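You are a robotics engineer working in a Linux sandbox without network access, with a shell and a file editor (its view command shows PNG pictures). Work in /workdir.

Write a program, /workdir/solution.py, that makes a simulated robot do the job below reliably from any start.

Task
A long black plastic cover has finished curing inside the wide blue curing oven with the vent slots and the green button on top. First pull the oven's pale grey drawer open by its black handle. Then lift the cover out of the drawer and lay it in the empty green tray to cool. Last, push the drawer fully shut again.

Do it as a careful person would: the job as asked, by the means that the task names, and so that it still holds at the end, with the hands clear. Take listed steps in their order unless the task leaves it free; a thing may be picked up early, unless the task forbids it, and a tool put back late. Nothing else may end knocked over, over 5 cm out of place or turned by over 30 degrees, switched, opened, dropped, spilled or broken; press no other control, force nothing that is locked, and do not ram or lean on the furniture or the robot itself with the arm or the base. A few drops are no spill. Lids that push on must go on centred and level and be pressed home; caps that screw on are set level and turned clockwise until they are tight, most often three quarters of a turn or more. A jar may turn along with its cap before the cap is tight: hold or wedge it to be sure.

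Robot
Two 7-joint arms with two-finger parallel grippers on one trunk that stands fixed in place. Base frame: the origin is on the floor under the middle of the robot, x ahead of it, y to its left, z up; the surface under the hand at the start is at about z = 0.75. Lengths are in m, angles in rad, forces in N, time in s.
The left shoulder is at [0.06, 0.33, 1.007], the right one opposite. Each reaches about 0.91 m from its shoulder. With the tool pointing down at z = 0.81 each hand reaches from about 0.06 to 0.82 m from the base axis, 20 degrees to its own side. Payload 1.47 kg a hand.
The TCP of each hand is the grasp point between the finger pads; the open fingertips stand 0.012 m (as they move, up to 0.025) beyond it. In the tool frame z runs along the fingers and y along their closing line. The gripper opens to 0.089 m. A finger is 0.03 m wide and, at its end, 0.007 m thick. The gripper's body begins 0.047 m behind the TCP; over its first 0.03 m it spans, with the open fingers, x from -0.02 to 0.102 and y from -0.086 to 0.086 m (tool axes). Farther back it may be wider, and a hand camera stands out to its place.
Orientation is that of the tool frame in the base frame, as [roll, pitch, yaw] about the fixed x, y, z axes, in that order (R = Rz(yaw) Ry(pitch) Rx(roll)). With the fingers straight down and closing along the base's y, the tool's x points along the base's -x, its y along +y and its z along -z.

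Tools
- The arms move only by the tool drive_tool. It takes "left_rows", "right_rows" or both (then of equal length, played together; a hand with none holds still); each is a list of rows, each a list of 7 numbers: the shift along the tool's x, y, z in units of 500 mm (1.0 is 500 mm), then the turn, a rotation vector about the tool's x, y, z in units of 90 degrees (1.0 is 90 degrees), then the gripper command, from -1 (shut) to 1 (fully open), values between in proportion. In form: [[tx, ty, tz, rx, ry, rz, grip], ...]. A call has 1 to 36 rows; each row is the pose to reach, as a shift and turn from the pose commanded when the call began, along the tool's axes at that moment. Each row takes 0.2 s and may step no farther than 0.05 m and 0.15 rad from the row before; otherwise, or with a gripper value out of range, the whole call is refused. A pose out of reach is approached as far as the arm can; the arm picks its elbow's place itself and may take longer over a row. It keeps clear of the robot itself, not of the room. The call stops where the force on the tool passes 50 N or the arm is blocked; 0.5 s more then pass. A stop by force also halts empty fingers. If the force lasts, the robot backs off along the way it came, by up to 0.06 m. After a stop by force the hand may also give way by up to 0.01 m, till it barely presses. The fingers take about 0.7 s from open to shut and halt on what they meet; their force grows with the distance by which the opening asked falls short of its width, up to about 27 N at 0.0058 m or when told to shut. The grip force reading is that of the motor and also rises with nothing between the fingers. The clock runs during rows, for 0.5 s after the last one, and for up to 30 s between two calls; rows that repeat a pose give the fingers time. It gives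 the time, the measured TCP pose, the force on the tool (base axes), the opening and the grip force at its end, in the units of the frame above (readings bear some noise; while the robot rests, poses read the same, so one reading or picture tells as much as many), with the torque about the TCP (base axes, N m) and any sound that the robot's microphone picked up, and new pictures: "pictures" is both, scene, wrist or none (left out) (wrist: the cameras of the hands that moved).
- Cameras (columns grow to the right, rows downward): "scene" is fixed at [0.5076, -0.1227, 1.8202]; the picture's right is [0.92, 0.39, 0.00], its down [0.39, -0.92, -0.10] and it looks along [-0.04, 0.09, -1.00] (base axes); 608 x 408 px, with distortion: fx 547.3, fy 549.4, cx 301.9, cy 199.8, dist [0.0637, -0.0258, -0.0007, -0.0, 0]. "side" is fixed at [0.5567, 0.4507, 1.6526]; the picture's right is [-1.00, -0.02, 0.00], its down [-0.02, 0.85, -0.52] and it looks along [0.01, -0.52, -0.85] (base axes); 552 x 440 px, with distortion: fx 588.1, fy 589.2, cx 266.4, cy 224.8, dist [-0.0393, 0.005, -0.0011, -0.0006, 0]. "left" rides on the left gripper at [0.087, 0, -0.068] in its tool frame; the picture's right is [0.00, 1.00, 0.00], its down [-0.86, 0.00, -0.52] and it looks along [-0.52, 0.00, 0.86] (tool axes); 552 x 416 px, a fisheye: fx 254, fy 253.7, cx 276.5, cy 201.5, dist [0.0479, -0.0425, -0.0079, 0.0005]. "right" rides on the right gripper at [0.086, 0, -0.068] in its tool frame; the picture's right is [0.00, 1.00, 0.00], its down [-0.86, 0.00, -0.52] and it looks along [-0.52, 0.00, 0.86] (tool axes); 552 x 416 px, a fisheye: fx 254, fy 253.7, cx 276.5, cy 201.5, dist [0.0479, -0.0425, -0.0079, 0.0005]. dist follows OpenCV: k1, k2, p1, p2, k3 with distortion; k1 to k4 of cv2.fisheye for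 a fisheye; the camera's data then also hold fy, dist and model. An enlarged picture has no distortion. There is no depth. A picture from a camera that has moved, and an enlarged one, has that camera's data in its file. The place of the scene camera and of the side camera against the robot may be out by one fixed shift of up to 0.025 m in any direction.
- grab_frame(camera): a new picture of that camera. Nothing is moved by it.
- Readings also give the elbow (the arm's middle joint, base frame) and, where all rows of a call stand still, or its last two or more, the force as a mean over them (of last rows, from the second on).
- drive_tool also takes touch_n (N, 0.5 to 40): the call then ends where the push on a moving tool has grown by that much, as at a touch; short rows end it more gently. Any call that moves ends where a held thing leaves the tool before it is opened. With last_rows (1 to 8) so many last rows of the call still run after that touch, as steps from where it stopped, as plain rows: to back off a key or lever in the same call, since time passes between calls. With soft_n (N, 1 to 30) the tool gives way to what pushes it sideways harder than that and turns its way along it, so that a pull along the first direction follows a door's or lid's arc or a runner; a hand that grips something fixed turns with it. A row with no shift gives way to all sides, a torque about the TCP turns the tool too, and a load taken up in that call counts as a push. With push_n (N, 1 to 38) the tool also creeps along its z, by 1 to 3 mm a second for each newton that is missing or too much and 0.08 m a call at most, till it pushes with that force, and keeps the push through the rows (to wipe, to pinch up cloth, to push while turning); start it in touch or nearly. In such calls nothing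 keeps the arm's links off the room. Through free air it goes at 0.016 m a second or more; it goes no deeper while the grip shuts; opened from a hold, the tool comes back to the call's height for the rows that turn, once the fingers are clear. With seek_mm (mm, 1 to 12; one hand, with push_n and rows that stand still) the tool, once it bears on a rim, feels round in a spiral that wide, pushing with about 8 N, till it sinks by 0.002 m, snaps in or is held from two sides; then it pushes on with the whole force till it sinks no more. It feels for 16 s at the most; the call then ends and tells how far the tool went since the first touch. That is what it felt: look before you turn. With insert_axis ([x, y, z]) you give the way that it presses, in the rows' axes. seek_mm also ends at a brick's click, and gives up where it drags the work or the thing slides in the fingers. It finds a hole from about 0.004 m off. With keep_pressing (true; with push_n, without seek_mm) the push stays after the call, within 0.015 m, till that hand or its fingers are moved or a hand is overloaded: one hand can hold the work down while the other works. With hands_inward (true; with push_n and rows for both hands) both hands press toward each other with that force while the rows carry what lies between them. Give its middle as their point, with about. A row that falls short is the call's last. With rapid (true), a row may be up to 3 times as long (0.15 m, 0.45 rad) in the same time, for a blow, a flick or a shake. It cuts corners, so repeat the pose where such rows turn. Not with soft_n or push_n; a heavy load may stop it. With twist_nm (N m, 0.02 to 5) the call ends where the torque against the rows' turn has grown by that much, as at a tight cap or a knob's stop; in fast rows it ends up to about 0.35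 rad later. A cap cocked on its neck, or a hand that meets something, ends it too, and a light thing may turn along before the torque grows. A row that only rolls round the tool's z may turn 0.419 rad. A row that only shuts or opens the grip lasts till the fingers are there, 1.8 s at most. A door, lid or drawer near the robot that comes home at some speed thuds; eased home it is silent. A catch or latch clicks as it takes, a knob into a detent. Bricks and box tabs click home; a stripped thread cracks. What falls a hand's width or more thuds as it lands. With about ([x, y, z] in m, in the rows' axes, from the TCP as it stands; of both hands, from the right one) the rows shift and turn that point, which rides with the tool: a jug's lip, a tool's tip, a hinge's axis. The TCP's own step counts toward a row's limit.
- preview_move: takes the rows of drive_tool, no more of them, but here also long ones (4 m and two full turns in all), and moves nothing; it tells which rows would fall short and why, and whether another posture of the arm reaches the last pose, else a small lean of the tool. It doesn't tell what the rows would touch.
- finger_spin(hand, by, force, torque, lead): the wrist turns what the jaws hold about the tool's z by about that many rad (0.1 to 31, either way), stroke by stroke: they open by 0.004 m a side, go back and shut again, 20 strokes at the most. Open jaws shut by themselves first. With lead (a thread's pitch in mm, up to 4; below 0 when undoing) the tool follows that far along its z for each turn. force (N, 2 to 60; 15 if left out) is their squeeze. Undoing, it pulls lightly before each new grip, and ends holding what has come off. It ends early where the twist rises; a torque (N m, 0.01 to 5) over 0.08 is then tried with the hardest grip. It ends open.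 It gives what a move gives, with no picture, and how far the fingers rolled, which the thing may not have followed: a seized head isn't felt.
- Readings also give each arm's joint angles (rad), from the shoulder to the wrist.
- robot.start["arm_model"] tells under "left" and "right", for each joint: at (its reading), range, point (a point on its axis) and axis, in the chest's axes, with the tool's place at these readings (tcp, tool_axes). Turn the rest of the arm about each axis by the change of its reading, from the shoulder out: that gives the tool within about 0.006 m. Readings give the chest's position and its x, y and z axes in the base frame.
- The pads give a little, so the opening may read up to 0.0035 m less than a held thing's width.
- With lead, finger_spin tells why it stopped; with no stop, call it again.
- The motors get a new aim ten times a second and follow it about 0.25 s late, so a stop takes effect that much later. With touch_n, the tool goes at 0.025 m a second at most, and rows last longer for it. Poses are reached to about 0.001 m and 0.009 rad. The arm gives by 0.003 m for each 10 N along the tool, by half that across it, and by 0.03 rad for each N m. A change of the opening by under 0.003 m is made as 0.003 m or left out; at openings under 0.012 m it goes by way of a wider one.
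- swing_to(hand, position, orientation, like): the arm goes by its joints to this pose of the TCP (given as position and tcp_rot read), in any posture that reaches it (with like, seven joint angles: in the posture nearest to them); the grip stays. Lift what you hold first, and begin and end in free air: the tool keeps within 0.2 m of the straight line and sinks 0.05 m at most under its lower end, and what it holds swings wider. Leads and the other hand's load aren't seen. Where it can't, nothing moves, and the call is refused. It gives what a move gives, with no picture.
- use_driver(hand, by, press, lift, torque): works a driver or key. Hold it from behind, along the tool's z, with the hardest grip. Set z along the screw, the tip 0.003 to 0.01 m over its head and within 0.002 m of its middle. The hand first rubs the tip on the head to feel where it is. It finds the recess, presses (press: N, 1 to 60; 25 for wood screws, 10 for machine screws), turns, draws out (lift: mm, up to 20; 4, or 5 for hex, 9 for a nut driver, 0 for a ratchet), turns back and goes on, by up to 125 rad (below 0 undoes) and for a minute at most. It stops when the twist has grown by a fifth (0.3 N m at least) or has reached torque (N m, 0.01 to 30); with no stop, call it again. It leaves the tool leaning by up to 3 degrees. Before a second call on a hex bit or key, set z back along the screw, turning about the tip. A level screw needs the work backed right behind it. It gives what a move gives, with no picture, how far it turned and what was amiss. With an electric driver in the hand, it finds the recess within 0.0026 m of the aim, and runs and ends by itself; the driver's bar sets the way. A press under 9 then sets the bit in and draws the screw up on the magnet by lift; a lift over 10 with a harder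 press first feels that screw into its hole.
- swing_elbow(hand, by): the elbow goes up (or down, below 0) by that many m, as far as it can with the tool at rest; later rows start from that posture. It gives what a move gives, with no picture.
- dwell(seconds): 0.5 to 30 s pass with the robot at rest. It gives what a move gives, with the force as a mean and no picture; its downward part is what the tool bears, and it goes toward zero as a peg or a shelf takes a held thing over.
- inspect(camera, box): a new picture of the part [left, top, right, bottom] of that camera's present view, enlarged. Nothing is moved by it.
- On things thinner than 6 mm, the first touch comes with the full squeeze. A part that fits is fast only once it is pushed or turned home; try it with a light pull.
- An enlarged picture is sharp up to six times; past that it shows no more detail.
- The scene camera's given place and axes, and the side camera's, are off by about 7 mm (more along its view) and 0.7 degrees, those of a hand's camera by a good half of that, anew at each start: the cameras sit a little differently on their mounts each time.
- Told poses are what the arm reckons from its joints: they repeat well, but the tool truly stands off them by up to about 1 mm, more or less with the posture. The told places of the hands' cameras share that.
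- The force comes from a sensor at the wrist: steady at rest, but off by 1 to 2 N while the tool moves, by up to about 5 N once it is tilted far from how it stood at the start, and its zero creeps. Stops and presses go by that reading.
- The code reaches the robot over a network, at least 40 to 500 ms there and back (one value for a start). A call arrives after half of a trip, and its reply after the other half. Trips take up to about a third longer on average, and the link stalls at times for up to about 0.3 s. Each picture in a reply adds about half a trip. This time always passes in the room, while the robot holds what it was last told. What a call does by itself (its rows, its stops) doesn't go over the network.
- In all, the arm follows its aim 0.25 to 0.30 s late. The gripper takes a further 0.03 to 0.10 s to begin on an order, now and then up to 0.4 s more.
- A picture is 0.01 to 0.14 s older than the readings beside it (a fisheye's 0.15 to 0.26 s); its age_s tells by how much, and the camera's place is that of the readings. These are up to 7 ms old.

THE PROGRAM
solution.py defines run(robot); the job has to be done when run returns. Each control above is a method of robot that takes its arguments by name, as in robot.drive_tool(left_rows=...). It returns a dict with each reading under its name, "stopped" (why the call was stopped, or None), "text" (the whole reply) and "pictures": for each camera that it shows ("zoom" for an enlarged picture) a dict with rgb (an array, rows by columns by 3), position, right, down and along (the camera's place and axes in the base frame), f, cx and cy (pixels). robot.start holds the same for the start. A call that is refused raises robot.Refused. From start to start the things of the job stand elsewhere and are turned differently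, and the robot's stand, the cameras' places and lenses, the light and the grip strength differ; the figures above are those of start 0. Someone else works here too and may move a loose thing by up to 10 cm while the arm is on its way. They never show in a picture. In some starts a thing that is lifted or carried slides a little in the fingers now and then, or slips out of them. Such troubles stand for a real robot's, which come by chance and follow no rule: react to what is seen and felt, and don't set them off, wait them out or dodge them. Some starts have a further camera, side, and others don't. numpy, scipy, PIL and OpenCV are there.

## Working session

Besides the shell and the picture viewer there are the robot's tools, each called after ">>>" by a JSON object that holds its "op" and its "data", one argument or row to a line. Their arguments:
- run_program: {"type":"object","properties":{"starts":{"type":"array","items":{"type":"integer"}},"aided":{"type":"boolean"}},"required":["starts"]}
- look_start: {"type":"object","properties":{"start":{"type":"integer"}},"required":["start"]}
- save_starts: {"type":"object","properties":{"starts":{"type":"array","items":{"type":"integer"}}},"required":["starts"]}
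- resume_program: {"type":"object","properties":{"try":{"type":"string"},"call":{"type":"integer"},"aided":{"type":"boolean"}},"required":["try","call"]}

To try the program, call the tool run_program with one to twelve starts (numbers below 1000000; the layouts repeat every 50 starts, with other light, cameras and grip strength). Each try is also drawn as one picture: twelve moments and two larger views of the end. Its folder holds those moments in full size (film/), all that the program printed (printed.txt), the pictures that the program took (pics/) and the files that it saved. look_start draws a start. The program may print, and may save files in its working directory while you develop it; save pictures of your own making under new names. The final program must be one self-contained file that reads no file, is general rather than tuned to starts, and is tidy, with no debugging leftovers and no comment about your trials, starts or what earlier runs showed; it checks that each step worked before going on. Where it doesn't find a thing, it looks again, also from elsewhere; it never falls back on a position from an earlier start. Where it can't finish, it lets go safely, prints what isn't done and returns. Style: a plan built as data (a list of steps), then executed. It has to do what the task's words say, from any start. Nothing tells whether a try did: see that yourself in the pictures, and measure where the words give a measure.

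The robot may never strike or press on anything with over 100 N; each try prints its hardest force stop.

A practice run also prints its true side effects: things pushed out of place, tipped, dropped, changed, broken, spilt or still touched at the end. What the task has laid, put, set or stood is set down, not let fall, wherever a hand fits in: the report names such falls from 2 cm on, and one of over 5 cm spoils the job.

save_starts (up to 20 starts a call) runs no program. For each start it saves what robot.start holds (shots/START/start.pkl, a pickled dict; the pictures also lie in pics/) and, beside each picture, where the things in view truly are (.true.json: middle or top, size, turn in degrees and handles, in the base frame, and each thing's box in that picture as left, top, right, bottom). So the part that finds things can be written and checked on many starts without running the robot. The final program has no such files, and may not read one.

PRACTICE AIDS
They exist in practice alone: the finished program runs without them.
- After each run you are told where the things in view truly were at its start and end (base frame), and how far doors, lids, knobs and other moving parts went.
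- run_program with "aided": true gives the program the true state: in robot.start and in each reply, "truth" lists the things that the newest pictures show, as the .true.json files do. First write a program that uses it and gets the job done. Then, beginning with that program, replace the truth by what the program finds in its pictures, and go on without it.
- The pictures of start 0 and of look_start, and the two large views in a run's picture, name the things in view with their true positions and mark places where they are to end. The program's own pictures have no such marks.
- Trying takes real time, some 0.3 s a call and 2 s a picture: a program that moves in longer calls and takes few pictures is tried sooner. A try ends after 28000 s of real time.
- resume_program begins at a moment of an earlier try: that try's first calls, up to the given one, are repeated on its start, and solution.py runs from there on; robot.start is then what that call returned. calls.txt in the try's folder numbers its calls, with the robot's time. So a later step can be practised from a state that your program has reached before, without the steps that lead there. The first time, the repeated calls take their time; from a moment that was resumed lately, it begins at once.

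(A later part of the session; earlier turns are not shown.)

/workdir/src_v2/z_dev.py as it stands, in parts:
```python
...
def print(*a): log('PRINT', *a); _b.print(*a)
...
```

>>> {"op": "run_program", "data": {
  "starts": [7035,7036,7038]
}}

```text
start 7035: the program ran to its end; ended at 417 s after 236 calls; force stops 0; side effects: none; picture: runs/040_start7035/film.png
truly, at the start (base frame, m): curing box drawer middle [0.938, -0.02, 0.784], slid to 0.0 (shut 0.0, open 0.17); black yoke cover middle [0.954, 0.033, 0.78], turned -89.0 degrees; green pass tray top [0.502, 0.15, 0.754], turned 0.0 degrees; green pass tray middle [0.502, 0.15, 0.765], turned 0.0 degrees; driver board middle [0.534, -0.14, 0.762], turned -88.0 degrees; board brush middle [0.692, 0.13, 0.767], turned -90.0 degrees; sponge middle [0.687, 0.005, 0.765]; lamp head middle [0.722, -0.175, 0.778], turned -100.0 degrees; lamp head middle [0.712, -0.1, 0.778], turned -82.0 degrees; white-dot hub bearing middle [0.74, 0.315, 0.775], slid to 0.0 (shut 0.0, open 0.007); alcohol pad middle [0.758, 0.1, 0.757], turned -90.0 degrees; white-dot spindle hub middle [0.74, 0.315, 0.761], turned -90.0 degrees; white spacer middle [0.778, 0.262, 0.768], turned -90.0 degrees; yellow-dot hub bearing middle [0.745, 0.375, 0.775], slid to 0.0 (shut 0.0, open 0.007); yellow-dot spindle hub middle [0.745, 0.375, 0.761], turned -90.0 degrees
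truly, at the end (base frame, m): curing box drawer middle [0.938, -0.02, 0.784], slid to -0.0 (shut 0.0, open 0.17); black yoke cover middle [0.503, 0.148, 0.765], turned -89.0 degrees; green pass tray top [0.502, 0.15, 0.754], turned 0.0 degrees; driver board middle [0.534, -0.14, 0.762], turned -88.0 degrees; lamp head middle [0.625, 0.545, 0.778], turned -84.0 degrees; lamp head middle [0.62, 0.615, 0.778], turned -84.0 degrees; lamp head middle [0.715, 0.535, 0.778], turned -87.0 degrees; red-dot hub bearing middle [0.74, 0.435, 0.775], slid to 0.0 (shut 0.0, open 0.007); lamp head middle [0.721, -0.182, 0.778], turned -100.0 degrees; motor lead middle [0.435, -0.588, 0.764]; yellow-dot hub bearing middle [0.745, 0.375, 0.775], slid to 0.0 (shut 0.0, open 0.007); red-dot spindle hub middle [0.74, 0.435, 0.761], turned -90.0 degrees; lamp head middle [0.71, 0.61, 0.778], turned -101.0 degrees; yellow-dot spindle hub middle [0.745, 0.375, 0.761], turned -90.0 degrees; white-dot hub bearing middle [0.74, 0.315, 0.775], slid to 0.0 (shut 0.0, open 0.007); white connector middle [0.345, -0.586, 0.753], turned 178.0 degrees
truly, parts that move: curing box drawer slides from 0 (shut) to 170 (open) mm: 0 at the start, 0 to 154.7 on the way, -0 at the end; white-dot hub bearing slides from 0 (shut) to 7 (open) mm: 0 at the start, 0 to 0 on the way, 0 at the end; yellow-dot hub bearing slides from 0 (shut) to 7 (open) mm: 0 at the start, 0 to 0 on the way, 0 at the end; curing box start button slides from 0 (shut) to 4 (open) mm: -0 at the start, -0 to -0 on the way, -0 at the end; press ram slides from 0 (shut) to 50 (open) mm: 0 at the start, 0 to 0 on the way, 0 at the end; red-dot hub bearing slides from 0 (shut) to 7 (open) mm: 0 at the start, 0 to 0 on the way, 0 at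 the end
put the pad back: the pad needs another grip for the rest of the way
put the pad back: the pad needs another grip for the rest of the way

start 7036: the program ran to its end; ended at 407 s after 192 calls; force stops 0; side effects: none; picture: runs/040_start7036/film.png
truly, at the start (base frame, m): curing box drawer middle [0.888, -0.07, 0.784], slid to 0.0 (shut 0.0, open 0.17); green pass tray top [0.405, 0.1, 0.754], turned 0.0 degrees; lamp head middle [0.625, -0.225, 0.778], turned -100.0 degrees; lamp head middle [0.615, -0.15, 0.778], turned -82.0 degrees; green pass tray middle [0.405, 0.1, 0.765], turned 0.0 degrees; driver board middle [0.437, -0.19, 0.762], turned -88.0 degrees; board brush middle [0.595, 0.08, 0.767], turned -90.0 degrees; white-dot hub bearing middle [0.69, 0.265, 0.775], slid to 0.0 (shut 0.0, open 0.007); white-dot spindle hub middle [0.69, 0.265, 0.761], turned -90.0 degrees; yellow-dot hub bearing middle [0.695, 0.325, 0.775], slid to 0.0 (shut 0.0, open 0.007); yellow-dot spindle hub middle [0.695, 0.325, 0.761], turned -90.0 degrees; sponge middle [0.59, -0.045, 0.765]; red-dot hub bearing middle [0.69, 0.385, 0.775], slid to 0.0 (shut 0.0, open 0.007); white spacer middle [0.728, 0.212, 0.768], turned -90.0 degrees; lamp head middle [0.575, 0.495, 0.778], turned -84.0 degrees; curing box start button middle [0.89, -0.19, 0.88], slid to -0.0 (shut 0.0, open 0.004)
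truly, at the end (base frame, m): curing box drawer middle [0.888, -0.07, 0.784], slid to -0.0 (shut 0.0, open 0.17); black yoke cover middle [0.405, 0.1, 0.765], turned 90.0 degrees; green pass tray top [0.405, 0.1, 0.754], turned 0.0 degrees; driver board middle [0.437, -0.19, 0.762], turned -88.0 degrees; lamp head middle [0.625, -0.224, 0.778], turned -100.0 degrees; lamp head middle [0.615, -0.15, 0.778], turned -82.0 degrees; lamp head middle [0.575, 0.495, 0.778], turned -84.0 degrees; lamp head middle [0.57, 0.565, 0.778], turned -84.0 degrees; sponge middle [0.59, -0.045, 0.765]; lamp head middle [0.665, 0.485, 0.778], turned -87.0 degrees; red-dot hub bearing middle [0.69, 0.385, 0.775], slid to 0.0 (shut 0.0, open 0.007); lamp head middle [0.66, 0.56, 0.778], turned -101.0 degrees; yellow-dot hub bearing middle [0.695, 0.325, 0.775], slid to 0.0 (shut 0.0, open 0.007); red-dot spindle hub middle [0.69, 0.385, 0.761], turned -90.0 degrees; motor lead middle [0.385, -0.638, 0.764]; yellow-dot spindle hub middle [0.695, 0.325, 0.761], turned -90.0 degrees
truly, parts that move: curing box drawer slides from 0 (shut) to 170 (open) mm: 0 at the start, 0 to 166.9 on the way, -0 at the end; white-dot hub bearing slides from 0 (shut) to 7 (open) mm: 0 at the start, 0 to 0 on the way, 0 at the end; yellow-dot hub bearing slides from 0 (shut) to 7 (open) mm: 0 at the start, 0 to 0 on the way, 0 at the end; red-dot hub bearing slides from 0 (shut) to 7 (open) mm: 0 at the start, 0 to 0 on the way, 0 at the end; curing box start button slides from 0 (shut) to 4 (open) mm: -0 at the start, -0 to -0 on the way, -0 at the end; motor pinion turns from 0 (shut) to 360 (open) degrees: -0 at the start, -0 to -0 on the way, -0 at the end; press ram slides from 0 (shut) to 50 (open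) mm: 0 at the start, 0 to 0 on the way, 0 at the end; press lever turns from 0 (shut) to 110 (open) degrees: -0 at the start, -0 to -0 on the way, -0 at the end

start 7038: the program ran to its end; ended at 133 s after 57 calls; force stops 0; side effects: none; picture: runs/040_start7038/film.png
truly, at the start (base frame, m): curing box drawer middle [0.888, -0.07, 0.784], slid to 0.0 (shut 0.0, open 0.17); black yoke cover middle [0.925, -0.07, 0.78], turned -90.0 degrees; green pass tray top [0.37, 0.069, 0.754], turned 0.0 degrees; lamp head middle [0.59, -0.256, 0.778], turned -100.0 degrees; lamp head middle [0.58, -0.181, 0.778], turned -82.0 degrees; sponge middle [0.555, -0.076, 0.765]; driver board middle [0.402, -0.221, 0.762], turned -88.0 degrees; green pass tray middle [0.37, 0.069, 0.765], turned 0.0 degrees; board brush middle [0.56, 0.049, 0.767], turned -90.0 degrees; curing box start button middle [0.89, -0.19, 0.88], slid to -0.0 (shut 0.0, open 0.004); alcohol pad middle [0.626, 0.019, 0.757], turned -90.0 degrees; white-dot hub bearing middle [0.69, 0.265, 0.775], slid to 0.0 (shut 0.0, open 0.007); white-dot spindle hub middle [0.69, 0.265, 0.761], turned -90.0 degrees; white spacer middle [0.728, 0.212, 0.768], turned -90.0 degrees; yellow-dot hub bearing middle [0.695, 0.325, 0.775], slid to 0.0 (shut 0.0, open 0.007); yellow-dot spindle hub middle [0.695, 0.325, 0.761], turned -90.0 degrees
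truly, at the end (base frame, m): curing box drawer middle [0.888, -0.07, 0.784], slid to -0.0 (shut 0.0, open 0.17); black yoke cover middle [0.37, 0.073, 0.765], turned -89.0 degrees; green pass tray top [0.37, 0.069, 0.754], turned 0.0 degrees; driver board middle [0.402, -0.221, 0.762], turned -88.0 degrees; lamp head middle [0.59, -0.256, 0.778], turned -100.0 degrees; lamp head middle [0.58, -0.181, 0.778], turned -82.0 degrees; sponge middle [0.555, -0.076, 0.765]; lamp head middle [0.575, 0.495, 0.778], turned -84.0 degrees; motor lead middle [0.385, -0.638, 0.764]; green pass tray middle [0.37, 0.069, 0.765], turned 0.0 degrees; red-dot hub bearing middle [0.69, 0.385, 0.775], slid to 0.0 (shut 0.0, open 0.007); board brush middle [0.56, 0.049, 0.767], turned -90.0 degrees; yellow-dot hub bearing middle [0.695, 0.325, 0.775], slid to 0.0 (shut 0.0, open 0.007)
truly, parts that move: curing box drawer slides from 0 (shut) to 170 (open) mm: 0 at the start, 0 to 170 on the way, -0 at the end; curing box start button slides from 0 (shut) to 4 (open) mm: -0 at the start, -0 to -0 on the way, -0 at the end; white-dot hub bearing slides from 0 (shut) to 7 (open) mm: 0 at the start, 0 to 0 on the way, 0 at the end; yellow-dot hub bearing slides from 0 (shut) to 7 (open) mm: 0 at the start, 0 to 0 on the way, 0 at the end; motor pinion turns from 0 (shut) to 360 (open) degrees: -0 at the start, -0 to -0 on the way, -0 at the end; press ram slides from 0 (shut) to 50 (open) mm: 0 at the start, 0 to 0 on the way, 0 at the end; press lever turns from 0 (shut) to 110 (open) degrees: -0 at the start, -0 to -0 on the way, -0 at the end; red-dot hub bearing slides from 0 (shut) to 7 (open) mm: 0 at the start, 0 to 0 on the way, 0 at the end
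```

```bash
cd /workdir && python - <<'E'
from PIL import Image, ImageDraw
import glob
runs=sorted(glob.glob('runs/038_*')+glob.glob('runs/039_*')+glob.glob('runs/040_*'))
w,h=320,215
W=Image.new('RGB',(6*w,5*h)); d=ImageDraw.Draw(W)
for k,r in enumerate(runs):
    im=Image.open(sorted(glob.glob(r+'/film/*.png'))[-1]).convert('RGB').resize((w,h))
    W.paste(im,((k%6)*w,(k//6)*h)); d.text(((k%6)*w+4,(k//6)*h+4),r.split('start')[1],fill=(255,255,0))
W.save('dev/ends_038_040.png'); print(len(runs))
E
grep -H . runs/03[789]_*/printed.txt runs/040_*/printed.txt | cut -c1-130; for r in runs/037_start40 runs/040_start7038; do cmp solution.py $r/solution.py && echo same; done
```

```text
27
runs/037_start44/printed.txt:lay the cover in the green tray: stopped in row 15 (right hand): the held thing left the tool; the co
runs/037_start48/printed.txt:put the pad back: stopped in row 4 (right hand): the held thing left the tool; the commanded pose is 
runs/037_start49/printed.txt:lay the cover in the green tray: stopped in row 4 (right hand): the held thing left the tool; the com
runs/038_start7001/printed.txt:put the pad back: stopped in row 3 (right hand): the held thing left the tool; the commanded pose i
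runs/038_start7003/printed.txt:lay the cover in the green tray: the thing slipped out of the fingers
runs/038_start7005/printed.txt:put the pad back: stopped in row 2 (right hand): the held thing left the tool; the commanded pose i
runs/039_start7030/printed.txt:lay the cover in the green tray: the fingers did not get hold of the cover
runs/040_start7035/printed.txt:put the pad back: the pad needs another grip for the rest of the way
runs/040_start7035/printed.txt:put the pad back: the pad needs another grip for the rest of the way
same
same
```

View /workdir/dev/ends_038_040.png

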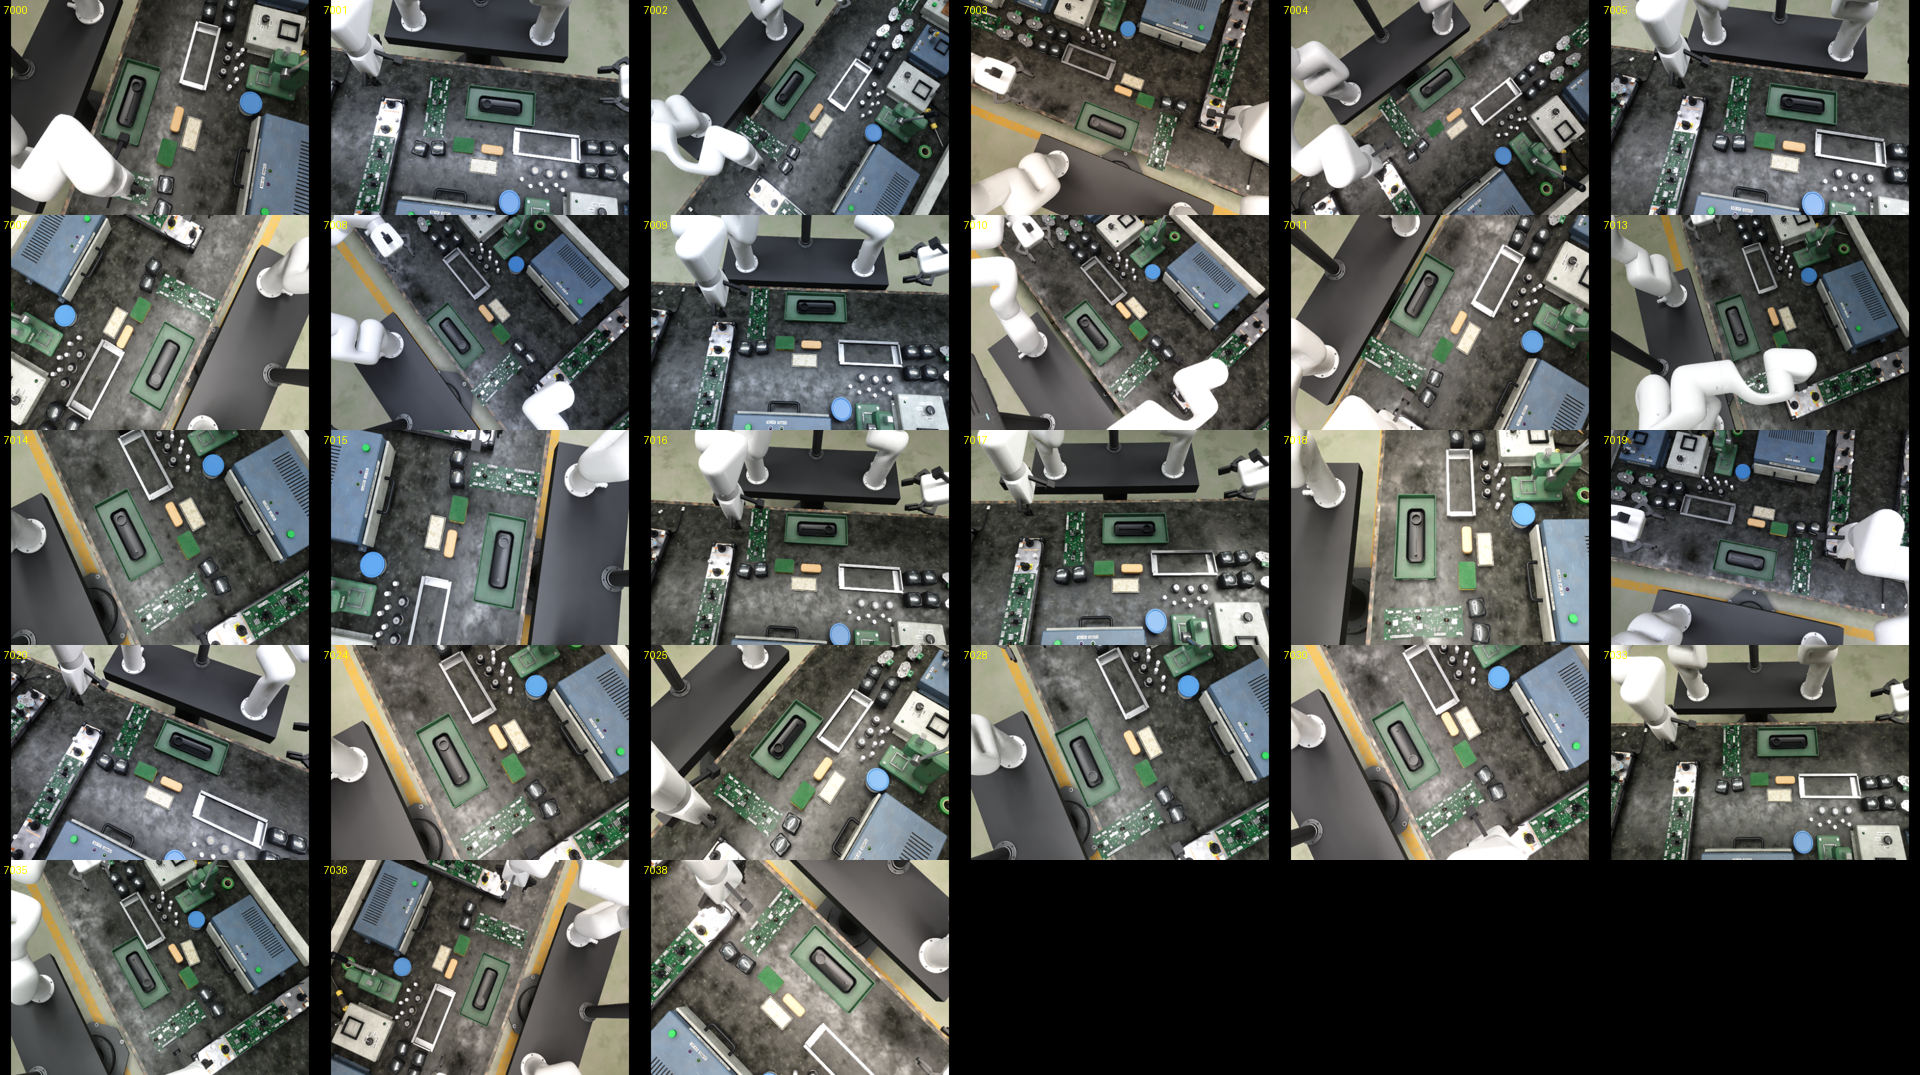

